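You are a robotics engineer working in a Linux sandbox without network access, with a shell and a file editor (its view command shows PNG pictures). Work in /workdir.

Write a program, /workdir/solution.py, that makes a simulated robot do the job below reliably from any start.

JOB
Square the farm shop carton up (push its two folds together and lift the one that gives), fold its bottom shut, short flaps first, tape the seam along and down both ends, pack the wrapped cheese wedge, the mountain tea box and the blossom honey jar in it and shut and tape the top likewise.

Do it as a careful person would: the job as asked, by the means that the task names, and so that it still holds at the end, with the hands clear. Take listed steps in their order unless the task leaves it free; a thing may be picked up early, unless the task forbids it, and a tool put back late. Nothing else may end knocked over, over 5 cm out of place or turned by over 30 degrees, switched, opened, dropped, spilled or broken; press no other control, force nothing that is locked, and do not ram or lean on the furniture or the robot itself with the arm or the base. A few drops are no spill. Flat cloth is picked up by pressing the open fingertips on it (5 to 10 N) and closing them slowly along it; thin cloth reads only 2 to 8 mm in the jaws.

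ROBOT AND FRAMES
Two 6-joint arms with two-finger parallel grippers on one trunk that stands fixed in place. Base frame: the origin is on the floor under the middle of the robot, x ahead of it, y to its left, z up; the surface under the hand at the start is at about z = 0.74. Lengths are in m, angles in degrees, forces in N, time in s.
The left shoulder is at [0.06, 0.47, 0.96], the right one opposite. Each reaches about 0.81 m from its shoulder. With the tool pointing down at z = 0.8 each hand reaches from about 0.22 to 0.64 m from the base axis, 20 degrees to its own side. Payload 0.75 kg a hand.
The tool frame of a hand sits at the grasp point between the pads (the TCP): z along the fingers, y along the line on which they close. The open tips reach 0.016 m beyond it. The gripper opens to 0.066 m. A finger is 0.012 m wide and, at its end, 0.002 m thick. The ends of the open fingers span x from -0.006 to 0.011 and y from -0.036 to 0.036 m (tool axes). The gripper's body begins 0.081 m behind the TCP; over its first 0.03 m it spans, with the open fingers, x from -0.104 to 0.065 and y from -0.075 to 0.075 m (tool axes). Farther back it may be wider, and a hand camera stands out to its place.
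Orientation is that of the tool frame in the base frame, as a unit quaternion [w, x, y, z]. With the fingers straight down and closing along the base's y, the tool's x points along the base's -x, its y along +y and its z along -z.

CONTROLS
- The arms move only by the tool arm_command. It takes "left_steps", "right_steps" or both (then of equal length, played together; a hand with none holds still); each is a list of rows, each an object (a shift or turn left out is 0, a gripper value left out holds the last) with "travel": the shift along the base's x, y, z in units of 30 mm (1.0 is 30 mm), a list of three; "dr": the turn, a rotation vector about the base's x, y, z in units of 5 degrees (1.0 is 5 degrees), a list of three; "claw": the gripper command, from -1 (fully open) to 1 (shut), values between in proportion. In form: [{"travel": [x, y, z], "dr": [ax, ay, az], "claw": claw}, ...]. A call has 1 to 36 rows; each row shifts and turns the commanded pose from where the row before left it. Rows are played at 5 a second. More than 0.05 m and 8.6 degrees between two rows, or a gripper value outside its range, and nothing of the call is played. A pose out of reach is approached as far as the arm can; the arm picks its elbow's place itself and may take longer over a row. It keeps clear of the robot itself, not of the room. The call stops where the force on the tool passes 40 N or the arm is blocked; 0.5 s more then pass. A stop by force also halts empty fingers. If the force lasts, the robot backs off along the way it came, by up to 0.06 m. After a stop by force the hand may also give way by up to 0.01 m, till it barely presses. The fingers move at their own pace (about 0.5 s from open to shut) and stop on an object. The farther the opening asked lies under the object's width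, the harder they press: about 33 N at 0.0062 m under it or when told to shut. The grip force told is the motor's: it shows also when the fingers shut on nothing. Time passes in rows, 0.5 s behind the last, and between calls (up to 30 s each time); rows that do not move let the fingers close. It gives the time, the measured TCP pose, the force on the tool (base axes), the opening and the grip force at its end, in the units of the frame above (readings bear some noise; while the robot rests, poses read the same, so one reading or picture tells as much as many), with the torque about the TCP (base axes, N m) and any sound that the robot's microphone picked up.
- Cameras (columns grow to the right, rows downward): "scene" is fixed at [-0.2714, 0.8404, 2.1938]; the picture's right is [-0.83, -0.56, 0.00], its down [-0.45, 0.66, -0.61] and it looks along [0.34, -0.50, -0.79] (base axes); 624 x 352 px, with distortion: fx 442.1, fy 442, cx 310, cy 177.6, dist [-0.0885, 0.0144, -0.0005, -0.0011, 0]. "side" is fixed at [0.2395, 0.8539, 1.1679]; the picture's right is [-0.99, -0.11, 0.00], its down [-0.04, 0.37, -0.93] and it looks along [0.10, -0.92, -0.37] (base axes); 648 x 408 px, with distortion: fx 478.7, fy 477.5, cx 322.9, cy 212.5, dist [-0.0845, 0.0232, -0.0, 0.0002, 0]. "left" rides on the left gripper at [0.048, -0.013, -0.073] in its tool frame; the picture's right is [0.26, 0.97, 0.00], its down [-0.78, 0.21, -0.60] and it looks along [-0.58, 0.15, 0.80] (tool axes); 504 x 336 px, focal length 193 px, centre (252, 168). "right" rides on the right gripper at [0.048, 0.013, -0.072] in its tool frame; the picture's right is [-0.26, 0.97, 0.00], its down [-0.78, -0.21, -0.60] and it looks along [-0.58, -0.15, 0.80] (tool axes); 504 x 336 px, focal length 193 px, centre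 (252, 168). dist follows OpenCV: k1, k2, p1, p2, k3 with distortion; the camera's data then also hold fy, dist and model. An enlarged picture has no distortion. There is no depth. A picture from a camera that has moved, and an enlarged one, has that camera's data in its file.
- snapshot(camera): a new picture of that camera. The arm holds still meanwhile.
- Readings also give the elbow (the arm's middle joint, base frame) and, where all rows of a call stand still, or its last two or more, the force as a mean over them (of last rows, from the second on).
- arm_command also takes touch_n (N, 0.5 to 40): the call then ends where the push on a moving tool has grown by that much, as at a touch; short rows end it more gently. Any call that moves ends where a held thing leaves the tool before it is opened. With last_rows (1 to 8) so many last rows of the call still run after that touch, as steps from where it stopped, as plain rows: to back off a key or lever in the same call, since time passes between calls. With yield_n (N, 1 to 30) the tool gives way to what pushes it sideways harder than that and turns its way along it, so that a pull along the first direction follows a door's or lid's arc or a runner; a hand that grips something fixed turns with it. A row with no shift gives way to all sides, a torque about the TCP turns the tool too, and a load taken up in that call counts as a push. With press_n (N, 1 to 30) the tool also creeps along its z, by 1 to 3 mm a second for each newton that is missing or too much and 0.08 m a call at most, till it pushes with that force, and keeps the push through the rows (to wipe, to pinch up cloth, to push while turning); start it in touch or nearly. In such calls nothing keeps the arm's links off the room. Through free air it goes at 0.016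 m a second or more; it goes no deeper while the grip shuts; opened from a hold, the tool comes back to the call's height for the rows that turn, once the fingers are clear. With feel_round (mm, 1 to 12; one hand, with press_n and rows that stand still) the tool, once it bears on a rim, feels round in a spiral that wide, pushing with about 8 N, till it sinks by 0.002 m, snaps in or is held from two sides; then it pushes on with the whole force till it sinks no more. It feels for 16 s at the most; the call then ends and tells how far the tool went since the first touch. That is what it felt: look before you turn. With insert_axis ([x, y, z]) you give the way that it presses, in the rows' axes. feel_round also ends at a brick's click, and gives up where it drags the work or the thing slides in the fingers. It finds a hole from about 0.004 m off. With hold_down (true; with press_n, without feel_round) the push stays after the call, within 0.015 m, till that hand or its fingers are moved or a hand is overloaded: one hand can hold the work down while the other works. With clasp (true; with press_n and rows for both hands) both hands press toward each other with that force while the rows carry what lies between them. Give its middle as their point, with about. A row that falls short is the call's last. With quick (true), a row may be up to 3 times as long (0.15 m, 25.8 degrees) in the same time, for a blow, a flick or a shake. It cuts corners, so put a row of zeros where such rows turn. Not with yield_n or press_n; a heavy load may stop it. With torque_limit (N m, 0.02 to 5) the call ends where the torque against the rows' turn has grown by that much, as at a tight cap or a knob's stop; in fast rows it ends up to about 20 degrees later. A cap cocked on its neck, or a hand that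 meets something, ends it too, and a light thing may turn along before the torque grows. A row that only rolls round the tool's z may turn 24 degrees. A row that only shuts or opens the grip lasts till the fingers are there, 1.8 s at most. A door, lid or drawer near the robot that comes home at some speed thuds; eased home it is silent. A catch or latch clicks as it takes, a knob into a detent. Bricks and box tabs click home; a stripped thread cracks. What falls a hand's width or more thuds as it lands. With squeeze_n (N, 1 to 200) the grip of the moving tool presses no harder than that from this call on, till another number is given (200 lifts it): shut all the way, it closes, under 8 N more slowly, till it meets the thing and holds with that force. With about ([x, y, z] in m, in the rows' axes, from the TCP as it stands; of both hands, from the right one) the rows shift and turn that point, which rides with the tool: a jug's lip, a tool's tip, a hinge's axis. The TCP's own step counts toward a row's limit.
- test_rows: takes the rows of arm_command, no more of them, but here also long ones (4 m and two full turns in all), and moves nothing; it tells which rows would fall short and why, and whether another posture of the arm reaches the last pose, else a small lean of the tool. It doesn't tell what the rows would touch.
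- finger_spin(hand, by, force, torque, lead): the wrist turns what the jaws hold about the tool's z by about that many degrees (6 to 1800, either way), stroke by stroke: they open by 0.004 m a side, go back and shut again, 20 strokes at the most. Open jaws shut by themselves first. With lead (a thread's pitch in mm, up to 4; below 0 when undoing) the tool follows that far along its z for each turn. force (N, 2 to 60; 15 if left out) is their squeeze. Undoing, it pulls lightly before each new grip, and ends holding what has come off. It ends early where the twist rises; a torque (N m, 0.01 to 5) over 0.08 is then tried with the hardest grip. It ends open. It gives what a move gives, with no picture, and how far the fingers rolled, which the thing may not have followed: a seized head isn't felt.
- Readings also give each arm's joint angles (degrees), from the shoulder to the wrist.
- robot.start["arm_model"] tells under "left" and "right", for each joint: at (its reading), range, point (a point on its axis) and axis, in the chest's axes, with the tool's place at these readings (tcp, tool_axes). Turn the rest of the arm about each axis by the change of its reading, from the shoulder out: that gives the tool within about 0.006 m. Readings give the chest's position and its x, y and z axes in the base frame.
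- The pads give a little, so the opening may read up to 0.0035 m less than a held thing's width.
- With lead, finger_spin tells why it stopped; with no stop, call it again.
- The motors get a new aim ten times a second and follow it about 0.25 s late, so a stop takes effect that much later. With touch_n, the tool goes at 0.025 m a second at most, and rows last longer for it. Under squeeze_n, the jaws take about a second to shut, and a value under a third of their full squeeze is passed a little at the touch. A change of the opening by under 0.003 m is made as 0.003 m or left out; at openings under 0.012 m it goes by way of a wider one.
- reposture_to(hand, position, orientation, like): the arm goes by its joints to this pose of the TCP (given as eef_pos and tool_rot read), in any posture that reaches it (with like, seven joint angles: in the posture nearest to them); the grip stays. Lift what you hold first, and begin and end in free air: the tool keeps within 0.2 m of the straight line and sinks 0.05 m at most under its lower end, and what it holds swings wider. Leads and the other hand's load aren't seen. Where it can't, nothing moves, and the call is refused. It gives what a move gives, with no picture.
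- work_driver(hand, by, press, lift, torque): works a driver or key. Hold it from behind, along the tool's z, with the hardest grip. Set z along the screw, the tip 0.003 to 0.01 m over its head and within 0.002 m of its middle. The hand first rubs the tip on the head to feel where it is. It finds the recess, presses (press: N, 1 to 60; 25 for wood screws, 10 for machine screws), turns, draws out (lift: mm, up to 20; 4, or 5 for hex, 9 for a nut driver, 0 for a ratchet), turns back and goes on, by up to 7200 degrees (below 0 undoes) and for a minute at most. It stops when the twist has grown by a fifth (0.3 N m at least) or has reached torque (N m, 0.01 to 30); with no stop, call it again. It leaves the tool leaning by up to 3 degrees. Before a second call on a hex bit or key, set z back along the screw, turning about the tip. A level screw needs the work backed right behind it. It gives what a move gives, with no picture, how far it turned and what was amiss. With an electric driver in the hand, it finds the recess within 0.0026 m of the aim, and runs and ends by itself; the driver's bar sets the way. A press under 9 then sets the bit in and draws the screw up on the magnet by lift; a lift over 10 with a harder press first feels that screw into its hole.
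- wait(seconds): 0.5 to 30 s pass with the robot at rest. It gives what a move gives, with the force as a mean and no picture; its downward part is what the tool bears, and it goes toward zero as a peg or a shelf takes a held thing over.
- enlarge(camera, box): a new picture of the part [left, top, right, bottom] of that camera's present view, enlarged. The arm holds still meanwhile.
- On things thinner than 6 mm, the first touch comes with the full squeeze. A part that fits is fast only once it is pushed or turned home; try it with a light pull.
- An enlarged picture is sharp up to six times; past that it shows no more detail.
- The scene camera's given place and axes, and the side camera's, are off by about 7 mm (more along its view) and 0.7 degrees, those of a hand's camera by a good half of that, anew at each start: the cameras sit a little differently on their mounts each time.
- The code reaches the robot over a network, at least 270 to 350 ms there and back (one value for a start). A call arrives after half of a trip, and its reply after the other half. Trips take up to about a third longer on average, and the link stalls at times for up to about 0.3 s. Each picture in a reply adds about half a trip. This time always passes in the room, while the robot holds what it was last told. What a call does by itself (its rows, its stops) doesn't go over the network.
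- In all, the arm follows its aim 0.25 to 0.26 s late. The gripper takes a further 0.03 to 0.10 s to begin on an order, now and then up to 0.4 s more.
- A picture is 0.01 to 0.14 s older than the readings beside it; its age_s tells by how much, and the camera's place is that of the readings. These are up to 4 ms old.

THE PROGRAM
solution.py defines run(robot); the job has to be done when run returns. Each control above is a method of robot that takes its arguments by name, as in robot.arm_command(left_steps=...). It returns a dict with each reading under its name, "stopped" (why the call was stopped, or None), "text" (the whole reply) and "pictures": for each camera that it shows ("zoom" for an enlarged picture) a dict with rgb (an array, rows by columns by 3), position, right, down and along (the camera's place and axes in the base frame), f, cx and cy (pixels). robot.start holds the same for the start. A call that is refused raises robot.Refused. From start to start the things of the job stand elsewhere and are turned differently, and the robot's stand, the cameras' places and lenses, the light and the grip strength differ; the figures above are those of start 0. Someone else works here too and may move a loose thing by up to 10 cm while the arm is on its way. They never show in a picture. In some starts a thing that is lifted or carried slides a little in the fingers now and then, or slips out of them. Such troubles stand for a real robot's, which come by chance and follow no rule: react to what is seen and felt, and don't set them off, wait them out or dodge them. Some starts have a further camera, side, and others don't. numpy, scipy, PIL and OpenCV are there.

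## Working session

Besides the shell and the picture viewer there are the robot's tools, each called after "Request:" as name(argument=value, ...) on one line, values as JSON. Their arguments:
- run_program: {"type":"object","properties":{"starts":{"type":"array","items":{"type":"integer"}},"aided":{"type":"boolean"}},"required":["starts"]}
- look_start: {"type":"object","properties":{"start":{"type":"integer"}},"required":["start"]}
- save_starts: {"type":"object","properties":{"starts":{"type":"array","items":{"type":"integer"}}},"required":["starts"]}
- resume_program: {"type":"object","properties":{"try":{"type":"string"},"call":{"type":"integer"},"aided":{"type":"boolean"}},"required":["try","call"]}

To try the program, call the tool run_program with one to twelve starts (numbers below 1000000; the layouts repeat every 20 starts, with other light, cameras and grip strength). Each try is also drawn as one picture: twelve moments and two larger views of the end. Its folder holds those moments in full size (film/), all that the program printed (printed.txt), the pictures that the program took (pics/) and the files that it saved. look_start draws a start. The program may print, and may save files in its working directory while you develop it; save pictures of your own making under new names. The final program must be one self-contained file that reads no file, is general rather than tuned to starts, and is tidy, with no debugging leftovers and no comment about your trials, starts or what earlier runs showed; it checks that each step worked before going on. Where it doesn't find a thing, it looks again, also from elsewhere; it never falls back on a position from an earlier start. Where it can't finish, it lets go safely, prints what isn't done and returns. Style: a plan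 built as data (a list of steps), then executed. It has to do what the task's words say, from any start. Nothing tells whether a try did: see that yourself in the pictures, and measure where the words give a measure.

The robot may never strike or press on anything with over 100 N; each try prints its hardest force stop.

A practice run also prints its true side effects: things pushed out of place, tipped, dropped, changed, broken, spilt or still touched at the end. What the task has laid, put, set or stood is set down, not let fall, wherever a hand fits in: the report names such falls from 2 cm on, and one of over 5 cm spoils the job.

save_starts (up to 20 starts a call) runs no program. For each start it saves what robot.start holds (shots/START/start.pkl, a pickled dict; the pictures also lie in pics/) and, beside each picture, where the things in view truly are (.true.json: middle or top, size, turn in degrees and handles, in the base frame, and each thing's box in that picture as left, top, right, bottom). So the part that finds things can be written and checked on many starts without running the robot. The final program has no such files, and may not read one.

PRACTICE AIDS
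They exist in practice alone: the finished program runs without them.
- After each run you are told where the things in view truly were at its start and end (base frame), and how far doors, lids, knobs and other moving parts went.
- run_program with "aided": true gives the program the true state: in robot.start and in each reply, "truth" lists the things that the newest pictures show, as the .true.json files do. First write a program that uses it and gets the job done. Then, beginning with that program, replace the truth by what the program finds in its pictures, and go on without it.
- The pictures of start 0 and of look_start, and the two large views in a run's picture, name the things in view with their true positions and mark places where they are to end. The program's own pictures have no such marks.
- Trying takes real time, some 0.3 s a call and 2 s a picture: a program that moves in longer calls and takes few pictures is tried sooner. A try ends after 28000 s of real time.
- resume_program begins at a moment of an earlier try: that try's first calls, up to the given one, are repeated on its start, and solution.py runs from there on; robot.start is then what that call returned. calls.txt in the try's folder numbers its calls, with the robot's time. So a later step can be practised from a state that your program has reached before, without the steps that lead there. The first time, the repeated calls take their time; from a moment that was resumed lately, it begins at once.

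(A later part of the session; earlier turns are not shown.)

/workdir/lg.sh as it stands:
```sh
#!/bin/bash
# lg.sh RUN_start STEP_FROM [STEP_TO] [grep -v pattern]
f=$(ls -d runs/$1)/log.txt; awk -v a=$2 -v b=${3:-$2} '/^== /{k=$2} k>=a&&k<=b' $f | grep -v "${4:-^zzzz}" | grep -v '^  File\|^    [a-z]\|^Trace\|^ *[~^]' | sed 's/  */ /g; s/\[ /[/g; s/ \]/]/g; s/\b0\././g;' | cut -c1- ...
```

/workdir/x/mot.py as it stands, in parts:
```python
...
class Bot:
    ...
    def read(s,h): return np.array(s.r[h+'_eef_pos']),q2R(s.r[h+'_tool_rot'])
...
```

```bash
cd /workdir; cat src/a_geom.py; cat src/z_dev.py
```

```text
"""Squares, tapes, packs and closes the farm shop carton with a two-armed robot.

The robot calibrates its arms on the flat carton, finds every thing by fitting a model's outline
to the pictures of its hand cameras, and works through PLAN, checking each step as it goes.
Lengths are in metres, angles in degrees, forces in newtons.
"""
import itertools
import re
from dataclasses import dataclass, field, replace
from functools import partial

import cv2
import numpy as np
from scipy.ndimage import binary_fill_holes, map_coordinates
from scipy.optimize import least_squares
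from scipy.spatial import ConvexHull
from scipy.spatial.transform import Rotation


class Failed(Exception):
    """A step could not be done, or its check showed that it had not worked."""


# ---------------------------------------------------------------------------------------------
# Geometry
# ---------------------------------------------------------------------------------------------

X, Y, Z = np.eye(3)
DOWN = np.diag([-1.0, 1.0, -1.0])       # fingers straight down, closing along y
TABLE = 0.74
SIDES = {"left": 1, "right": -1}


def vec(*values):
    return np.array(values, float)


def sin(angle):
    return np.sin(np.radians(angle))


def cos(angle):
    return np.cos(np.radians(angle))


def norm(v):
    return float(np.linalg.norm(v))


def wrap(angle, period=360):
    return (angle + period / 2) % period - period / 2


def heading(v):
    return float(np.degrees(np.arctan2(v[1], v[0])))


def rx(angle):
    c, s = cos(angle), sin(angle)
    return np.array([[1, 0, 0], [0, c, -s], [0, s, c]])


def ry(angle):
    c, s = cos(angle), sin(angle)
    return np.array([[c, 0, s], [0, 1, 0], [-s, 0, c]])


def rz(angle):
    c, s = cos(angle), sin(angle)
    return np.array([[c, -s, 0], [s, c, 0], [0, 0, 1]])


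def turn(rotation_vector):
    return cv2.Rodrigues(np.radians(np.asarray(rotation_vector, float)))[0]


def turn_of(matrix):
    return np.degrees(Rotation.from_matrix(matrix).as_rotvec())


def leaning(toward, tilt, yaw):
    """A hand turned by yaw whose fingers lean from the vertical by tilt, toward a heading."""
    return turn(tilt * vec(sin(toward), -cos(toward), 0)) @ rz(yaw) @ DOWN


def block(*ranges):
    return np.array(list(itertools.product(*ranges)), float)


def rounded(xs, ys, zs, radius):
    """A block with rounded edges."""
    ball = block((-1, 0, 1), (-1, 0, 1), (-1, 0, 1))
    ball = ball[ball.any(1)]
    cores = block(*((low + radius, high - radius) for low, high in (xs, ys, zs)))
    points = (cores[:, None] + radius * ball / np.linalg.norm(ball, axis=1, keepdims=True)).reshape(-1, 3)
    return points[ConvexHull(points).vertices]


def drum(x, y, radius, zs, corners=24):
    angles = np.arange(corners) * 360 / corners
    return np.array([[x + radius * cos(a), y + radius * sin(a), z] for z in zs for a in angles])


@dataclass(frozen=True)
class Pose:
    """A pose of a tool; as a waypoint it may also set the opening and a force to push with."""
    p: np.ndarray
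    R: np.ndarray
    opening: float = None
    push: np.ndarray = field(default_factory=lambda: np.zeros(3))

    def __add__(self, shift):
        return replace(self, p=self.p + shift)

    def __matmul__(self, inner):
        return replace(inner, p=self.place(inner.p), R=self.R @ inner.R)

    def but(self, **changes):
        return replace(self, **changes)

    def place(self, points):
        return np.asarray(points) @ self.R.T + self.p

    def back(self, distance):
        return self + self.R[:, 2] * -distance

    @property
    def inverted(self):
        return Pose(-self.p @ self.R, self.R.T)


# ---------------------------------------------------------------------------------------------
# The arms' kinematics and the shape of a hand
# ---------------------------------------------------------------------------------------------

SHOULDER = {"left": vec(0.06, 0.47, 0.96), "right": vec(0.06, -0.47, 0.96)}
JOINT_SIGN = {"left": vec(-1, 1, 1, -1, 1, -1), "right": np.ones(6)}
UPPER_ARM, FOREARM, HAND = vec(0.0596, 0, 0.3), 0.3, 0.1997
EASY_RANGE = vec((-120, 120), (-40, 66), (28, 146), (-160, 160), (13, 112), (-162, 162))
STRETCH = 0.6                           # the farthest that a wrist is sent from its shoulder
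WIDE = 0.066
TIP = vec(0.0025, 0, 0.016)             # midway between the two fingertips
HAND_POINTS = np.concatenate([
    block([-0.003, 0.008], [-0.035, 0.035], [0.016]),                   # fingertips
    block([-0.012, 0.016], [-0.044, 0.044], [-0.006]),
    block([-0.024, 0.024], [-0.059, 0, 0.059], [-0.04]),                # knuckles
    block([-0.03, 0.03], [-0.076, -0.038, 0, 0.038, 0.076], [-0.078]),  # rail
    block([-0.115, -0.07], [-0.022, 0.022], [-0.1, -0.143]),            # camera bracket
    block([-0.035, 0.035], [-0.035, 0.035], [-0.14, -0.2])])            # wrist
HAND_CAMERA = block([0.065], [-0.026, 0.026], [-0.081])


def chain(side, q):
    """The tool's pose, and a point on each joint's axis with that axis, for joint angles q."""
    base = rz(q[0])
    upper = base @ ry(q[1])
    fore = upper @ ry(q[2] - 90)
    rolled = fore @ rx(q[3])
    hand = rolled @ ry(q[4])
    shoulder = SHOULDER[side]
    elbow = shoulder + upper @ UPPER_ARM
    wrist = elbow + fore[:, 0] * FOREARM
    pose = Pose(wrist + hand[:, 0] * HAND, hand @ rx(q[5]) @ ry(90))
    points = np.array([shoulder, shoulder, elbow, wrist, wrist, wrist])
    return pose, points, np.array([Z, base[:, 1], base[:, 1], fore[:, 0], rolled[:, 1], hand[:, 0]])


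def forward(side, q):
    return chain(side, q)[0]


def inverse(side, pose):
    """The joint angles for a pose, with the elbow up and the wrist bent down; None if too far."""
    w = pose.p - pose.R[:, 2] * HAND - SHOULDER[side]
    out, upper = np.hypot(w[0], w[1]), norm(UPPER_ARM)
    spread = (upper ** 2 + w @ w - FOREARM ** 2) / (2 * upper * norm(w))
    if spread > 1:
        return None
    slant = np.degrees(np.arctan2(out, w[2]) - np.arccos(spread))
    q1, q2 = heading(w), slant - heading(UPPER_ARM[[2, 0]])
    pitch = heading([out - upper * sin(slant), upper * cos(slant) - w[2]])
    m = (rz(q1) @ ry(pitch)).T @ pose.R @ ry(-90)
    q5 = np.degrees(np.arccos(np.clip(m[0, 0], -1, 1)))
    return vec(q1, q2, pitch + 90 - q2, heading([-m[2, 0], m[1, 0]]), q5, heading([m[0, 2], m[0, 1]]))


def reachable(side, *poses):
    """Whether the arm takes these poses with room to spare in every joint."""
    joints = [inverse(side, pose) for pose in poses]
    return all(q is not None and (q > EASY_RANGE[:, 0]).all() and (q < EASY_RANGE[:, 1]).all()
               for q in joints)


def tips_at(point, R, spot=TIP, **more):
    """The pose that puts a spot of the hand, by default between the fingertips, on a point."""
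    return Pose(np.asarray(point, float) - R @ spot, R, **more)


def lowest(pose):
    return pose.place(HAND_POINTS)[:, 2].min()


def raised(side, pose, height):
    """The pose lifted till no part of the hand is below a height, and drawn in to stay in reach."""
    return drawn_in(side, pose + Z * max(0, height - lowest(pose)), STRETCH - 0.005)


def drawn_in(side, pose, stretch=STRETCH):
    outward = (pose.back(HAND).p - SHOULDER[side]) * (1, 1, 0)
    rise = pose.back(HAND).p[2] - SHOULDER[side][2]
    return pose + outward * min(0, np.sqrt(max(stretch ** 2 - rise ** 2, 0)) / norm(outward) - 1)


# ======== development hook ========
import pickle, time, traceback
np.set_printoptions(precision=3, suppress=True, linewidth=200)
LOG = open('log.txt', 'w')
def say(*a, **k): print(*a, file=LOG, flush=True, **k)
class Spy:
    def __init__(s, rb, n):
        s.rb = rb; s.n = n; s.start = rb.start; s.Refused = rb.Refused; s.truth = {}; s.fresh = {}; s.last = rb.start; s.note(rb.start)
    def note(s, r):
        s.fresh = {t['name'].replace('farm shop carton ', ''): t for t in r.get('truth') or []}; s.truth.update(s.fresh)
    def __getattr__(s, k):
        def f(**kw):
            r = getattr(s.rb, k)(**kw); s.n += 1; s.last = r
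            if k in ('snapshot', 'enlarge'): s.note(r)
            t = {a: b for a, b in r.items() if not a.startswith(('left_', 'right_', 'chest', 'pictures', 'text', 'truth', 'clock', 'stopped', 'stops so')) and 'joints allow' not in a}
            if 'heard' in r.get('text', '') and 'heard' not in t: t['heard*'] = r['text'].partition('heard')[2][:60]
            if VERBOSE is False and list(t) == ['heard']: t = {}
            if r.get('stopped') or (t and k not in ('snapshot', 'enlarge')): say('   c%d TEXT' % s.n, r.get('stopped'), str(t)[:260])
            return r
        return f
SPY = None; VIEWS = []; TAG = ['']; VERBOSE = globals().get('VERBOSE', True)
_move = Rig.move
def _logged_move(self, *ways, **k):
    try: return _move(self, *ways, **k)
    finally:
        if VERBOSE:
            for side in {s for w in ways for s in w}:
                a = self[side]; say(' c%d' % SPY.n, side[0], a.pose.p, 'e', (a.lag * 1000).round(1), turn_of(a.pose.R @ a.aim.R.T).round(1), 'F', np.round(SPY.last.get(side + '_wrist_force', 0)).astype(int), *(('M', np.round(SPY.last.get(side + '_moment', 0), 1)) if a.load[0] > .2 else ()), 'w', a.opening, 'q', a.joints.round().astype(int))
Rig.move = _logged_move
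_look = Rig.look
def _logged_look(self, side):
    v = _look(self, side); pic = SPY.last['pictures'][side]; a = self[side]
    rec = dict(n=SPY.n, tag=TAG[0], side=side, pic={k: x for k, x in pic.items() if k != 'rgb'}, png=cv2.imencode('.png', pic['rgb'])[1].tobytes(), truth=SPY.fresh, camera=(a.camera.p, a.camera.R), errors=a.errors.copy(), joints=a.joints, opening=a.opening)
    with open('views.pkl', 'ab') as f: pickle.dump(rec, f)
    return v
Rig.look = _logged_look
import copy
THINGS = {t.name: t for t in (CHEESE, TEA, JAR, GUN, FLAT_CARTON)}
def freeze(o):
    if isinstance(o, Thing): return ('@T', o.name)
    if isinstance(o, Pose): return ('@P', o.p.tolist(), o.R.tolist(), o.opening, np.asarray(o.push).tolist())
    if isinstance(o, np.ndarray): return ('@A', o.tolist())
    if isinstance(o, np.generic): return o.item()
    if isinstance(o, (Job, Rig, Arm, Held)): return ('@O', type(o).__name__, freeze({k: v for k, v in o.__dict__.items() if k != 'robot'}))
    if isinstance(o, dict): return {freeze(k): freeze(v) for k, v in o.items()}
    if isinstance(o, (list, tuple)): return type(o)(freeze(v) for v in o)
    return o
def thaw(o):
    if isinstance(o, tuple) and o and isinstance(o[0], str) and o[0][:1] == '@':
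        if o[0] == '@T': return THINGS[o[1]]
        if o[0] == '@P': return Pose(np.array(o[1]), np.array(o[2]), o[3], np.array(o[4]))
        if o[0] == '@A': return np.array(o[1])
        x = object.__new__(globals()[o[1]]); x.__dict__.update(thaw(o[2])); return x
    if isinstance(o, dict): return {thaw(k): thaw(v) for k, v in o.items()}
    if isinstance(o, (list, tuple)): return type(o)(thaw(v) for v in o)
    return o
def true_carton(T, raw=False):
    if not any(k.endswith('wall') and 'now' in t for k, t in T.items()): return None
    th = [180 - t['now'] if k == 'back wall' else t['now'] for k, t in T.items() if k.endswith('wall') and 'now' in t][0]
    e = vec(-cos(th), sin(th), 0); m = vec(sin(th), cos(th), 0)
    W = {'front': -.075 * e - .0015 * Y, 'back': .075 * e + .0015 * Y, 'left': .11 * X + .0015 * m, 'right': -.11 * X - .0015 * m}; P = []; Q = []
    for k, t in T.items():
        w = k.split()
        if w[0] not in W: continue
        if w[1] == 'wall': P.append(W[w[0]]); Q.append(t['centre'])
        else: P.append(W[w[0]] + Z * (.051 if w[0] in ('front', 'back') else .047) * (1 if w[1] == 'top' else -1)); Q.append(t['pivot'])
    if len(P) < 3: return None
    P = np.array(P); Q = np.array(Q); R = Rotation.align_vectors(Q - Q.mean(0), P - P.mean(0))[0].as_matrix(); c = Q.mean(0) - R @ P.mean(0)
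    if raw: return c, R
    return '%s hd %.1f Zz %.2f th %.0f ' % (c, wrap(heading(R[:, 0]), 180), R[2, 2], th) + ' '.join('%s=%.0f' % (''.join(w[0] for w in n.split()), t['now']) for n, t in sorted(T.items()) if n.endswith('flap') and abs(t['now']) > 1.5)
def _wrap(name, after):
    f = globals()[name]
    def g(*a, **k):
        r = f(*a, **k); after(r, *a, **k); return r
    globals()[name] = g
def _watched(r, *a, **k):
    T = {}
    for v in r: T.update(v.truth)
    say('   TRUE c%d' % SPY.n, true_carton(T))
def _searched(r, views, thing, *a):
    t = [v for k, v in views[0].truth.items() if k.endswith(thing.name)]
    say('   search c%d' % SPY.n, thing.name, r, 'true', t and (t[0]['centre'], t[0]['yaw'], t[0].get('tilt')))
def _held(r, job):
    h = job.held; g = h.pose; a = job.rig[h.side]; fit = max(FITS[-2 if h.thing is GUN else -3:], key=lambda f: f.matched.sum()); t = [v for k, v in SPY.fresh.items() if k.endswith(h.thing.name)]; G = a.pose @ g
    mid = vec(-.0367, -.0098, .029) if h.thing is GUN else Z * h.thing.room[2] / 2
    say('   HELD c%d' % SPY.n, h.thing.name, (fit.values * (1, 1000, 1000, 1000)[-len(fit.values):]).round(), 'sup %.2f' % fit.support, 'err mm', t and ((G.place(mid) - t[0]['centre']) * 1000).round())
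FITS = []
_wrap('watch', _watched); _wrap('search', _searched); _wrap('measure_held', _held)
_wrap('is_packed', lambda r, job, t: say('   packed', t.name, r, job.colour_inside[t]))
_wrap('bare_spots', lambda r, job, side, spots, n: say('   bare', n, r))
_wrap('fit_outline', lambda r, *a, **k: FITS.append(r))
_wrap('fit_carton', lambda r, *a: say('   carton', r, 'support', [round(float(f.support), 2) for f in FITS if f.values is r]))
_wrap('calibrate', lambda r, rig, *a: say('   cal', r.values[:3], 'support %.2f' % r.support, (r.matched / (r.in_sight + 10)).round(1), '\n    ', rig['left'].errors[:6].round(1), rig['right'].errors[:6].round(1)))
_wrap('roll', lambda r, job, *w, **k: say('   roll', [np.round(np.hstack(x), 3).tolist() for x in w[-1:]], job.rig.heard))
_look2 = Rig.look
def _look3(self, side):
    v = _look2(self, side); v.truth = SPY.fresh; return v
Rig.look = _look3
class Stop(BaseException): pass
_run = run; _Job = Job; _print = print
def run(robot):
    global SPY
    first, last = 0, globals().get('LAST', 99); hist = {}
    if 'RESUME' in globals():
        first, n, state = RESUME; SPY = Spy(robot, n); job = thaw(state); job.rig.robot = SPY; job.__dict__.setdefault('trim', np.zeros(3)); job.__dict__.setdefault('gun_seat', np.zeros(6))
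    else: SPY = Spy(robot, 0); job = Job(SPY)
    skip = [first]
    def logged(k, step, action):
        def f(job):
            if k < skip[0]: return
            skip[0] = 0
            if k not in hist: hist[k] = (SPY.n, freeze(job)); pickle.dump(hist, open('state.pkl', 'wb'))
            if k > last: raise Stop
            say('== %d %s (call %d)' % (k, step.name, SPY.n)); TAG[0] = k
            try: action(job)
            except Failed as e:
                say('   FAILED c%d' % SPY.n, e, [f.name + ':%d' % f.lineno for f in traceback.extract_tb(e.__traceback__)][1:4])
                if globals().get('HALT'): raise Stop
                raise
        return f
    for k, step in enumerate(PLAN): step.action = logged(k, step, step.action)
    try:
        _Job.__init__ = lambda self, r: self.__dict__.update(job.__dict__)
        _run(SPY)
    except Stop: pass
    except Exception as e: say(traceback.format_exc()); print('CRASH', repr(e))
    print('calls', SPY.n)
CAMS = {}
def zoom(point, half, tag, cam='scene'):
    if cam not in CAMS: CAMS[cam] = SPY.snapshot(camera=cam)['pictures'][cam]
    p = CAMS[cam]; d = np.asarray(point) - p['position']; z = d @ p['along']; u = p['cx'] + p['f'] * (d @ p['right']) / z; v = p['cy'] + p['f'] * (d @ p['down']) / z; r = p['f'] * half / z
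    h, w = p['rgb'].shape[:2]
    im = SPY.enlarge(camera=cam, box=[int(max(u - r * 1.3, 0)), int(max(v - r, 0)), int(min(u + r * 1.3, w)), int(min(v + r, h))])['pictures']['zoom']['rgb']
    cv2.imwrite('z%03d_%s.png' % (SPY.n, tag), im[:, :, ::-1])
```

```bash
cd /workdir; W=150 ./lg.sh 093_start15 3 3 | head -32; echo; W=150 ./lg.sh 093_start16 3 3 | head -14;  echo; W=150 ./lg.sh 093_start1 3 3 | head -36
```

```text
== 3 square the carton up (call 118)
 c119 r [.379 -.245 .823] e [-.5 1. .9] [.1 -.2 -.3] F [2 1 5] w .066 q [29 18 116 17 41 19]
 c119 l [.383 .131 .812] e [-3.5 1.4 .9] [.1 -.3 .3] F [2 -1 4] w .066 q [-39 27 105 -32 35 -94]
 c120 r [.378 -.241 .784] e [-1.7 .1 1.4] [.3 -.1 -.] F [2 1 4] w .066 q [29 24 116 20 35 16]
 c120 l [.384 .133 .773] e [-2.4 3.2 1.2] [.4 -.1 .1] F [0 0 3] w .066 q [-39 33 105 -36 31 -88]
 c121 r [.378 -.242 .771] e [-1.9 -1.1 .2] [-.3 . -.1] F [2 0 4] w .066 q [30 26 116 20 33 16]
 c121 l [.384 .133 .76] e [-2.3 3. -1.3] [.4 .7 -.1] F [-6 5 4] w .066 q [-38 35 104 -37 31 -87]
 c122 r [.377 -.242 .762] e [-3.1 -1.2 2.3] [-.1 .4 .2] F [-6 -5 18] w .066 q [29 27 116 21 32 14]
 c122 l [.386 .13 .753] e [.3 .4 1.4] [-.4 -.2 .1] F [-5 6 8] w .066 q [-38 36 104 -40 29 -84]
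 c123 r [.391 -.211 .764] e [10.4 -20.5 -2.6] [-1. .4 -1.6] F [-9 -16 6] w .066 q [33 30 109 17 36 23]
 c124 r [.391 -.21 .785] e [10.5 -19. -7.4] [-1.3 .3 -1.3] F [3 -9 -8] w .066 q [33 27 109 15 39 25]
 c125 TEXT stopped in row 24 (right hand): the arm was blocked (hand on something outside); the commanded pose is now the measured one {}
 c125 r [.431 -.164 .9] e [. . .] [. . .] F [8 5 0] w .066 q [36 24 87 7 63 40]
 c125 l [.411 .163 .753] e [. . .] [. . .] F [-2 2 3] w .066 q [-29 37 110 -73 32 -49]
 FAILED c125 an arm was stopped on its way ['square_carton:1300', '_logged_move:2090', 'move:388']
 c128 r [.433 -.165 1.015] e [2.5 3.3 5.1] [1.2 -.6 -.] F [1 1 -4] w .066 q [36 19 73 7 81 42]
 c128 l [.412 .179 .978] e [2.5 -1.9 2.9] [-.4 -.2 .1] F [1 -1 -7] w .066 q [-26 8 104 -41 53 -90]
 c129 r [.302 -.417 1.071] e [1.6 2.6 10.9] [1.5 -.3 .1] F [8 1 3] w .066 q [10 -22 110 2 92 0]
 c129 l [.303 .417 1.066] e [2.6 -2.7 6.1] [-.6 1.1 -.4] F [7 -2 2] w .066 q [-12 -21 110 0 90 8]
 c130 r [.329 -.188 1.158] e [-1. 1.3 1.8] [.6 1.5 .4] F [-6 -6 -8] w .066 q [39 -1 74 13 94 -19]
 c130 l [.332 .13 1.158] e [2.3 -. 1.1] [1.1 .5 -.5] F [-5 6 -7] w .066 q [-48 8 62 -8 94 21]
 TRUE c132 [.415 -.04 .746] hd -85.8 Zz .00 th 2 
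 carton [.41 -.036 4.194 3.452] support [.9]
== 3 square the carton up (call 139)
 c140 r [.381 -.248 .823] e [-1.3 -. .6] [.2 -1.2 -.5] F [2 0 5] w .066 q [29 18 116 16 40 19]
 c140 l [.387 .128 .812] e [.3 -.1 .4] [-.5 -1.6 .5] F [1 -1 4] w .0656 q [-39 28 105 -32 33 -94]
 c141 r [.38 -.241 .782] e [-2.7 1.5 -.] [.1 -.7 -.1] F [1 0 3] w .066 q [30 24 116 19 34 16]
 c141 l [.385 .13 .773] e [-1.1 1.2 2.1] [-.3 -.8 .1] F [1 0 3] w .0656 q [-39 33 105 -37 30 -88]
 c142 r [.378 -.244 .769] e [-4.6 -1.9 -1.9] [-.5 .2 .] F [-3 -1 4] w .066 q [29 26 116 20 33 15]
 c142 l [.383 .13 .761] e [-2.8 1.9 -.4] [-.1 -.2 .4] F [-5 4 3] w .0656 q [-39 34 105 -39 29 -86]
 c143 r [.379 -.244 .761] e [-3.2 -1.5 2.] [-.1 .4 -.3] F [-7 -4 16] w .066 q [29 27 116 21 32 14]
 c143 l [.386 .13 .754] e [-.7 1.5 2.1] [.1 -.2 .2] F [-10 9 10] w .066 q [-39 36 104 -39 29 -86]

== 3 square the carton up (call 123)
 c124 r [.398 -.257 .822] e [-1.7 -2.3 -.9] [-.2 -.1 -.] F [1 1 3] w .0659 q [27 20 112 14 45 14]
 c124 l [.37 .124 .813] e [-2.6 4.1 1.7] [.1 -.6 .1] F [1 -1 5] w .0659 q [-42 26 108 -30 32 -114]
 c125 r [.4 -.25 .784] e [.7 -.3 1.2] [.3 -.2 .1] F [1 1 4] w .0659 q [28 26 112 17 40 11]
 c125 l [.369 .123 .771] e [-3.2 3. -.2] [.3 -. .4] F [-1 3 4] w .0659 q [-42 32 108 -35 27 -108]
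 c126 r [.398 -.249 .771] e [-1.6 .3 .9] [-. .2 -.1] F [2 1 4] w .0659 q [28 28 113 17 38 11]
 c126 l [.37 .123 .761] e [-2.1 2.6 -.4] [.7 .2 .4] F [-4 5 5] w .0659 q [-42 34 107 -36 27 -108]
 c127 r [.397 -.25 .762] e [-2.2 -.3 2.3] [-.2 .4 -.2] F [-8 -6 16] w .0659 q [28 29 113 18 37 11]
 c127 l [.373 .12 .755] e [.4 -.8 2.6] [.1 -. -.3] F [-6 8 8] w .0651 q [-42 35 106 -38 26 -105]
 c128 r [.411 -.225 .766] e [14.8 -25.3 -.6] [-1.2 .2 -2.2] F [-9 -18 9] w .0659 q [31 31 107 14 40 19]
 c129 r [.409 -.224 .787] e [12.6 -24.3 -5.9] [-1.2 .4 -1.4] F [0 -12 -8] w .0659 q [31 28 107 13 43 19]
 c130 r [.393 -.06 .913] e [6.6 -.3 8.3] [.6 -1. -.3] F [-7 -8 7] w .0656 q [48 31 74 8 67 43]
 c130 l [.381 .129 .753] e [8.7 6. -1.5] [.3 .1 1.4] F [-1 5 3] w .0659 q [-36 36 113 -80 27 -61]
 c131 r [.393 -.033 .914] e [7.9 -3.1 8.5] [.3 -.9 -.1] F [-8 -15 11] w .0289 q [54 48 43 -6 94 52]

== 3 square the carton up (call 126)
 c127 r [.39 -.257 .822] e [-1.5 -.9 -.2] [-.2 -. -.1] F [2 1 4] w .0657 q [28 19 114 18 41 18]
 c127 l [.374 .12 .814] e [-.3 .2 2.9] [-.1 .1 .1] F [1 -1 4] w .066 q [-40 27 106 -32 36 -110]
 c128 r [.388 -.252 .782] e [-3.3 -.9 -.] [-. .2 .1] F [1 0 4] w .0657 q [28 24 115 21 34 16]
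 c128 l [.374 .12 .773] e [-.3 .6 1.6] [-. .1 .2] F [2 -1 3] w .066 q [-40 32 106 -38 32 -104]
 c129 r [.387 -.252 .769] e [-4.3 -.8 -1.1] [-. .5 .2] F [-2 -2 4] w .0657 q [28 26 115 22 33 14]
 c129 l [.374 .12 .761] e [-.2 .9 -.1] [-.1 -.2 -.1] F [2 0 2] w .066 q [-40 34 106 -40 30 -102]
 c130 r [.388 -.252 .761] e [-2.4 -.9 1.7] [-.1 .2 -.3] F [-5 -3 11] w .066 q [28 28 115 22 32 14]
 c130 l [.374 .121 .755] e [.2 1.4 3.] [-.1 -.2 -.] F [-5 5 11] w .066 q [-40 35 106 -41 29 -100]
 c131 r [.403 -.23 .765] e [14. -29.3 -1.1] [-1.5 .1 -2.9] F [-9 -21 10] w .066 q [31 30 109 18 34 24]
 c132 r [.403 -.229 .786] e [13.7 -28.4 -6.3] [-1.7 .5 -2.2] F [0 -13 -7] w .066 q [31 27 108 17 38 25]
 c133 TEXT stopped in row 22 (right hand): the arm was blocked (hand on something outside); the commanded pose is now the measured one {}
 c133 r [.436 -.188 .898] e [. . .] [. . .] F [10 4 -2] w .0657 q [34 22 90 10 59 39]
 c133 l [.384 .138 .753] e [. . .] [. . .] F [0 -2 0] w .0657 q [-33 35 113 -78 31 -61]
 FAILED c133 an arm was stopped on its way ['square_carton:1300', '_logged_move:2090', 'move:388']
 c136 r [.433 -.189 1.015] e [-1.8 3.6 7.3] [.5 -1. .6] F [1 1 -4] w .0657 q [35 16 77 9 77 41]
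 c136 l [.391 .159 .976] e [8.4 3.3 1.3] [.3 . 1.3] F [1 -1 -6] w .066 q [-30 7 105 -39 53 -108]
 c137 r [.297 -.414 1.071] e [-2.7 5.9 10.9] [1.2 -.6 .7] F [7 2 3] w .0657 q [12 -22 110 4 89 6]
 c137 l [.307 .423 1.065] e [7. 3.1 5.] [-.9 1. .5] F [3 -1 0] w .066 q [-8 -20 109 -2 93 -2]
 c138 r [.328 -.186 1.161] e [-1.5 3.1 5.5] [.6 .7 1.1] F [-7 -5 -7] w .0657 q [41 -1 73 15 92 -14]
 c138 l [.334 .128 1.158] e [3.9 -.8 1.8] [.4 1.2 -.3] F [-2 1 0] w .066 q [-46 9 60 -11 98 10]
 TRUE c140 [.405 -.058 .766] hd -81.8 Zz .00 th 18 
 carton [.405 -.064 7.679 17.355] support [.96]
== 3 square the carton up (call 140)
 c142 r [.429 -.253 .822] e [-3.3 -1. 2.3] [.3 -1. .2] F [1 1 4] w .0657 q [25 24 105 18 45 11]
 c142 l [.372 .182 .854] e [.2 2.4 2.3] [.5 -1.7 .7] F [1 0 5] w .066 q [-34 15 116 -30 36 -113]
 c143 r [.427 -.214 .809] e [-.8 -.2 .8] [-.2 -.5 -.4] F [-7 -5 2] w .066 q [30 28 101 17 44 17]
 c143 l [.378 .145 .761] e [.9 .6 1.3] [.3 -.8 .6] F [-4 4 4] w .066 q [-38 32 111 -42 26 -103]
 c144 r [.38 -.221 .806] e [-.7 -2.2 -2.] [-.3 -.1 -.3] F [9 4 -5] w .066 q [33 22 113 18 37 26]
 c144 l [.381 .126 .76] e [3.1 1.5 .8] [-.2 -.4 .5] F [-7 6 3] w .066 q [-38 34 106 -40 31 -98]
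 c145 r [.382 -.056 .913] e [1.2 -.4 7.7] [-.1 -.9 -.8] F [-8 -12 5] w .066 q [50 29 76 10 62 52]
 c145 l [.384 .135 .753] e [6. 8.2 -1.5] [.3 .3 1.7] F [-1 5 4] w .066 q [-32 36 112 -77 33 -59]
 c146 r [.384 -.031 .91] e [3.7 -4.8 5.4] [-.4 -.2 .] F [-11 -17 7] w .0294 q [55 48 44 -1 92 60]
 c147 r [.383 -.021 .909] e [2.1 -.4 5.5] [.1 -.6 -.] F [-8 -12 4] w .0304 q [56 49 40 -1 92 60]
 c147 l [.378 .259 .829] e [.4 .5 -2.8] [-. .1 .6] F [6 -4 -5] w .066 q [-21 16 121 -37 41 -86]
 c148 r [.381 .045 .87] e [.2 2. 6.9] [.2 -.7 .1] F [-5 -7 10] w .0304 q [57 53 42 8 74 60]
```

```bash
cd /workdir; cat > t56.py <<'E'
import glob,re,sys,numpy as np
for f in sorted(glob.glob('runs/*/log.txt')):
    L=open(f).read().split('\n'); k=None; rows=[]; blocks=[]
    for l in L:
        if l.startswith('== '):
            k='square' in l; 
            if k: blocks.append([])
        elif k: blocks[-1].append(l)
    for b in blocks:
        P=[]
        for l in b:
            m=re.match(r' c(\d+) ([lr]) \[(.*?)\] e \[(.*?)\] \[(.*?)\] F \[(.*?)\]',l)
            if m: P.append((int(m[1]),m[2],*[np.array(m[i].split(),float) for i in (3,4,6)]))
            elif 'TRUE' in l: P.append((0,'T',l.split('th')[-1][:4]))
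            elif 'TEXT' in l and 'stopped' in l: P.append((0,'S',l))
        for i,p in enumerate(P):
            if p[1]=='r' and .755<p[2][2]<.78 and i+1<len(P) and P[i+1][1]=='r' and .78<P[i+1][2][2]<.80 and P[i+1][0]==p[0]+1:
                left=[q for q in P[:i] if q[1]=='l'][-1]; prev=[q for q in P[:i] if q[1]=='r'][-1]
                th=next((q[2] for q in P[i:] if q[1]=='T'),'?'); st=any(q[1]=='S' for q in P[i:i+4])
                print(f[5:-8].ljust(12),p[0],'prev z %.3f e%.1f Fz%3d'%(prev[2][2],prev[3][2],prev[4][2]),'| z %.3f ey %5.1f F%4d%4d'%(p[2][2],p[3][1],p[4][1],p[4][2]),'| up ey %5.1f Fz%4d'%(P[i+1][3][1],P[i+1][4][2]),'| L z %.3f e%.1f Fz%3d'%(left[2][2],left[3][2],left[4][2]),'STOP' if st else '    ',th)
E
python3 t56.py | tail -62
```

```text
049_start14  112 prev z 0.769 e-1.3 Fz  3 | z 0.771 ey -23.6 F -18  12 | up ey -22.2 Fz  -7 | L z 0.754 e2.6 Fz 11       22 
052_start10  109 prev z 0.769 e-1.5 Fz  2 | z 0.771 ey -28.8 F -18   7 | up ey -27.5 Fz  -7 | L z 0.754 e2.1 Fz 15       86 
052_start3   138 prev z 0.769 e-1.0 Fz  4 | z 0.768 ey -26.3 F -21   8 | up ey -24.8 Fz  -6 | L z 0.754 e2.4 Fz 12       86 
052_start8   115 prev z 0.770 e-0.5 Fz  3 | z 0.768 ey -26.0 F -21   7 | up ey -24.7 Fz  -7 | L z 0.754 e2.0 Fz 12       86 
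078_start14  110 prev z 0.770 e-0.2 Fz  4 | z 0.770 ey -26.1 F -18  10 | up ey -24.2 Fz  -7 | L z 0.754 e2.4 Fz 12       89 
079_start0   107 prev z 0.771 e0.1 Fz  4 | z 0.768 ey -26.5 F -21   9 | up ey -25.1 Fz  -7 | L z 0.754 e2.6 Fz 11       85 
079_start10  106 prev z 0.768 e-2.4 Fz  3 | z 0.770 ey -27.4 F -22  13 | up ey -25.7 Fz  -8 | L z 0.754 e2.5 Fz 14       85 
079_start14  112 prev z 0.769 e-1.0 Fz  3 | z 0.770 ey -26.1 F -18   9 | up ey -24.8 Fz  -7 | L z 0.754 e2.4 Fz 11       86 
079_start3   136 prev z 0.770 e-1.0 Fz  4 | z 0.773 ey   0.5 F  -5   1 | up ey   2.4 Fz  -6 | L z 0.754 e2.6 Fz 11       2 
079_start3   150 prev z 0.771 e0.2 Fz  5 | z 0.768 ey -26.8 F -19   8 | up ey -25.2 Fz  -7 | L z 0.754 e2.6 Fz 12       85 
083_start0   107 prev z 0.770 e-0.2 Fz  4 | z 0.768 ey -27.0 F -19   9 | up ey -25.4 Fz  -7 | L z 0.754 e2.6 Fz 11       85 
083_start14  112 prev z 0.771 e0.6 Fz  4 | z 0.770 ey -23.7 F -19  11 | up ey -22.2 Fz  -8 | L z 0.754 e2.2 Fz 10       86 
083_start2   114 prev z 0.769 e-1.4 Fz  4 | z 0.771 ey -23.5 F -18   5 | up ey -22.9 Fz  -7 | L z 0.756 e4.2 Fz 19       85 
084_start1   141 prev z 0.771 e0.6 Fz  3 | z 0.767 ey -28.8 F -20   8 | up ey -26.6 Fz  -7 | L z 0.754 e2.2 Fz 13       85 
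084_start4   129 prev z 0.770 e-0.2 Fz  4 | z 0.769 ey -21.1 F -16   5 | up ey -19.9 Fz  -7 | L z 0.756 e4.0 Fz 17       86 
085_start6   129 prev z 0.769 e-1.2 Fz  3 | z 0.769 ey -28.6 F -21   8 | up ey -27.1 Fz  -6 | L z 0.754 e2.3 Fz 12       85 
085_start9   123 prev z 0.770 e-0.5 Fz  4 | z 0.769 ey -23.9 F -16   6 | up ey -23.0 Fz  -7 | L z 0.754 e2.2 Fz 11       85 
086_start0   104 prev z 0.770 e-0.6 Fz  4 | z 0.771 ey -22.5 F -17   5 | up ey -20.7 Fz  -8 | L z 0.755 e2.8 Fz 11       85 
086_start11  111 prev z 0.771 e0.1 Fz  3 | z 0.769 ey -26.7 F -21  11 | up ey -25.2 Fz  -7 | L z 0.754 e2.6 Fz 14       85 
086_start12  101 prev z 0.769 e-1.1 Fz  4 | z 0.769 ey -23.8 F -16   6 | up ey -21.4 Fz  -7 | L z 0.755 e3.4 Fz 11       85 
086_start4   129 prev z 0.771 e0.3 Fz  4 | z 0.768 ey -25.0 F -17   6 | up ey -23.9 Fz  -9 | L z 0.756 e3.9 Fz 14       86 
086_start6   120 prev z 0.768 e-2.1 Fz  5 | z 0.769 ey -27.3 F -20   9 | up ey -25.5 Fz  -7 | L z 0.754 e2.4 Fz 11       85 
086_start7   110 prev z 0.768 e-2.8 Fz  4 | z 0.770 ey -26.5 F -20   9 | up ey -24.5 Fz  -7 | L z 0.754 e2.4 Fz 14       85 
092_start1   135 prev z 0.770 e-0.9 Fz  3 | z 0.769 ey -30.4 F -21   8 | up ey -29.0 Fz  -6 | L z 0.755 e2.8 Fz 15       85 
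092_start10  108 prev z 0.770 e-0.4 Fz  3 | z 0.768 ey -27.1 F -21  10 | up ey -25.4 Fz  -7 | L z 0.754 e2.5 Fz 13       85 
092_start2   115 prev z 0.770 e-0.3 Fz  4 | z 0.768 ey -26.3 F -20   7 | up ey -25.5 Fz  -8 | L z 0.755 e3.4 Fz 15       86 
092_start3   136 prev z 0.770 e-0.2 Fz  4 | z 0.772 ey   0.2 F  -4   2 | up ey   0.7 Fz  -6 | L z 0.754 e2.6 Fz 12       2 
092_start3   150 prev z 0.770 e-0.8 Fz  4 | z 0.772 ey   0.1 F  -4   2 | up ey  -0.0 Fz  -6 | L z 0.754 e2.1 Fz 12       2 
092_start3   164 prev z 0.771 e-0.0 Fz  4 | z 0.772 ey   0.4 F  -5   2 | up ey   2.5 Fz  -6 | L z 0.755 e2.8 Fz 14       2 
092_start3   178 prev z 0.770 e-0.1 Fz  4 | z 0.772 ey  -1.9 F  -5   3 | up ey  -0.1 Fz  -6 | L z 0.754 e1.9 Fz 12       2 
092_start3   206 prev z 0.770 e-1.0 Fz  3 | z 0.772 ey   0.7 F  -4   1 | up ey   0.7 Fz  -6 | L z 0.754 e2.2 Fz 11       2 
092_start3   220 prev z 0.769 e-1.7 Fz  4 | z 0.773 ey   0.5 F  -5   2 | up ey   1.4 Fz  -7 | L z 0.754 e1.9 Fz 10       2 
092_start3   234 prev z 0.771 e0.1 Fz  3 | z 0.767 ey -28.8 F -20   8 | up ey -26.9 Fz  -7 | L z 0.755 e2.6 Fz 11       2 
092_start3   248 prev z 0.770 e-0.0 Fz  4 | z 0.772 ey  -1.0 F  -4   3 | up ey   0.2 Fz  -7 | L z 0.755 e2.9 Fz 11       2 
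092_start3   272 prev z 0.771 e0.4 Fz  3 | z 0.769 ey -21.3 F -16   3 | up ey -20.6 Fz  -6 | L z 0.754 e2.4 Fz 12       85 
092_start5   113 prev z 0.770 e-0.8 Fz  5 | z 0.769 ey -24.0 F -20   8 | up ey -22.6 Fz  -8 | L z 0.753 e1.2 Fz  6       85 
092_start8   113 prev z 0.769 e-1.5 Fz  4 | z 0.768 ey -24.9 F -21   9 | up ey -22.8 Fz  -6 | L z 0.754 e2.1 Fz 13       85 
093_start1   131 prev z 0.761 e1.7 Fz 11 | z 0.765 ey -29.3 F -21  10 | up ey -28.4 Fz  -7 | L z 0.755 e3.0 Fz 11 STOP  18 
093_start13  147 prev z 0.761 e1.6 Fz 12 | z 0.765 ey -24.8 F -18   7 | up ey -24.3 Fz  -7 | L z 0.754 e1.9 Fz 12 STOP  2 
093_start13  168 prev z 0.761 e1.1 Fz 15 | z 0.765 ey -23.2 F -20   9 | up ey -21.3 Fz  -8 | L z 0.753 e1.5 Fz  8 STOP  2 
093_start13  189 prev z 0.761 e1.2 Fz 14 | z 0.765 ey -22.8 F -18   8 | up ey -21.6 Fz  -7 | L z 0.753 e1.5 Fz  8 STOP  2 
093_start15  123 prev z 0.762 e2.3 Fz 18 | z 0.764 ey -20.5 F -16   6 | up ey -19.0 Fz  -8 | L z 0.753 e1.4 Fz  8 STOP  2 
093_start15  144 prev z 0.761 e2.0 Fz 16 | z 0.766 ey -21.4 F -15   3 | up ey -20.2 Fz  -8 | L z 0.754 e2.1 Fz 10 STOP  2 
093_start15  165 prev z 0.761 e1.8 Fz 13 | z 0.767 ey -22.2 F -17   6 | up ey -21.2 Fz  -8 | L z 0.754 e1.7 Fz 14 STOP  2 
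093_start16  128 prev z 0.762 e2.3 Fz 16 | z 0.766 ey -25.3 F -18   9 | up ey -24.3 Fz  -8 | L z 0.755 e2.6 Fz  8       85 
093_start17  139 prev z 0.761 e1.1 Fz 17 | z 0.763 ey -20.7 F -16   6 | up ey -19.6 Fz  -8 | L z 0.754 e1.9 Fz  6       85 
093_start23  131 prev z 0.762 e2.4 Fz 12 | z 0.768 ey -26.2 F -17  10 | up ey -24.1 Fz  -8 | L z 0.754 e2.2 Fz  5       85 
```

```bash
cd /workdir; diff x/src_092/d3_carton.py src/d3_carton.py; cat sub.py; grep -n "def measure_lying" -A22 src/d1_find.py; W=150 ./lg.sh 093_start13 0 2 | grep -n "c10[6-9]\|c11[0-2]\|==" | cut -c1-170
```

```text
75,77c75,78
<             rig.move({"left": stop(0.006, 0.0005)}, step=0.005, free=0)
<             push = 0.04 + 0.005 * attempt
<             rig.move({"right": lifter(push - WIDTH, 0.008)}, step=0.006, rest=1, free=0)
---
>             rig.move({"left": stop(0.006, 0.0005), "right": lifter(-WIDTH - 0.01, -0.003)}, step=0.004, rest=2, free=0)
>             push, low = 0.04 + 0.005 * attempt, min(rig["right"].lag[2] + 0.002 - 0.001 * attempt, 0.008)
>             rig.move({"right": lifter(-WIDTH - 0.01, low)}, {"right": lifter(push - WIDTH, low)}, step=0.006, rest=1,
>                      free=0)
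159c160
<         if norm((start.p - WORK_PLACE)[:2]) < 0.028 and abs(yaw - WORK_YAW) < 10:
---
>         if norm((start.p - WORK_PLACE)[:2]) < 0.028 and abs(yaw - WORK_YAW) < 7:
def sub(p,a,b,n=1):
    p='/workdir/src/'+[f for f in __import__('os').listdir('/workdir/src') if f.startswith(p)][0]
    s=open(p).read(); assert s.count(a)>=1,(p,a); open(p,'w').write(s.replace(a,b) if n==0 else s.replace(a,b,n))
def block(p,start,end,new):
    p='/workdir/src/'+[f for f in __import__('os').listdir('/workdir/src') if f.startswith(p)][0]
    s=open(p).read(); a=s.index(start); b=s.index(end,a+1) if end else len(s); open(p,'w').write(s[:a]+new+s[b:])
118:def measure_lying(job):
119-    """Renews the lying carton's values. It may have been slid to its place, and opened out."""
120-    def opened(lying, corner):
121-        return np.r_[table_frame(lying).place(Y * WIDTH * (cos(lying[3]) - cos(corner)) / 2)[:2], lying[2], corner]
122-
123-    guesses = [opened(lying, corner) for lying in (job.lying, np.r_[SQUARING_PLACE, FLAT]) for corner in (FLAT, 60, 90)]
124-    job.lying = fit_carton(watch(job.rig), lying_carton, guesses, (0.03, 0.03, 10, 15))
125-
126-
127-def measure_carton(job, *flaps, sides=SIDES):
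128-    """Renews the standing carton's pose and its upper flaps' angles, from guesses at those; returns
129-    the views that they were taken from."""
130-    height = job.carton.p[2]
131-
132-    def shape(values):
133-        frame = Pose(vec(values[0], values[1], height), rz(values[2]))
134-        return carton_parts(frame, values[3], values[4:], 90 * (height < BOTTOM_UP))
135-
136-    guesses = [np.r_[job.carton.p[:2], heading(job.carton.R[:, 0]), 90, angles] for angles in flaps or [job.flaps]]
137-    views = watch(job.rig, sides)
138-    x, y, yaw, corner, *job.flaps = fit_carton(views, shape, guesses, (0.03, 0.03, 10, 3, 10, 10, 10, 10))
139-    job.carton = Pose(vec(x, y, height), rz(yaw))
140-    if abs(corner - 90) > 12:
1:== 0 find the flat carton and calibrate the arms (call 0)
27:== 1 set the goods aside (call 43)
85: c106 l [.552 .169 .886] e [. 1. -6.2] [.3 .5 -.1] F [2 -1 -5] w .066 q [-35 41 62 14 68 -45]
86: search c107 tea box [.579 .166 -.095] true ([.576, .175, .76], .0, 0)
87:== 2 slide the flat carton between the arms (call 107)
88: c108 l [.314 -.123 .816] e [-3. .1 -.8] [.2 . .1] F [-1 0 3] w .0 q [-69 60 39 9 65 -58]
89: c108 r [.269 -.346 .818] e [-2.3 -.9 1.3] [. .4 -.2] F [1 0 4] w .0 q [24 -5 154 29 18 -31]
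90: c109 l [.315 -.123 .78] e [-1.8 .1 1.4] [-. -.5 -.2] F [1 -3 3] w .0 q [-69 63 41 9 60 -58]
91: c109 r [.27 -.346 .78] e [-.5 -.9 1.2] [-. -. -.3] F [2 -1 1] w .0 q [24 6 155 65 9 -68]
92: c110 TEXT stopped in row 5 (right hand): the force on the tool passed its limit at 49 N (the readings are from after the stop); the commanded pose is
93: c110 l [.32 -.121 .773] e [. . .] [. . .] F [-7 18 2] w .0 q [-68 63 42 9 59 -57]
94: c110 r [.275 -.343 .767] e [. . .] [. . .] F [1 0 -1] w .0 q [24 10 154 85 9 -88]
95: c111 l [.32 -.123 .821] e [-.1 -2.8 -1.8] [-. -.1 -.3] F [1 -1 -6] w .0 q [-68 60 38 9 65 -56]
96: c111 r [.274 -.345 .817] e [-.6 -1.9 -.1] [-.3 . .4] F [-2 0 -7] w .0 q [24 -4 153 30 18 -32]
97: c112 l [.331 .123 1.161] e [.4 -6.8 6.] [-.8 1.1 -.5] F [8 -8 6] w .0657 q [-48 9 60 -6 98 4]
98: c112 r [.331 -.19 1.153] e [.2 -.6 -2.4] [-.2 .1 .6] F [-6 -5 -9] w .066 q [42 -1 75 10 92 -26]
149:== 2 slide the flat carton between the arms (call 156)
162:== 2 slide the flat carton between the arms (call 177)
```

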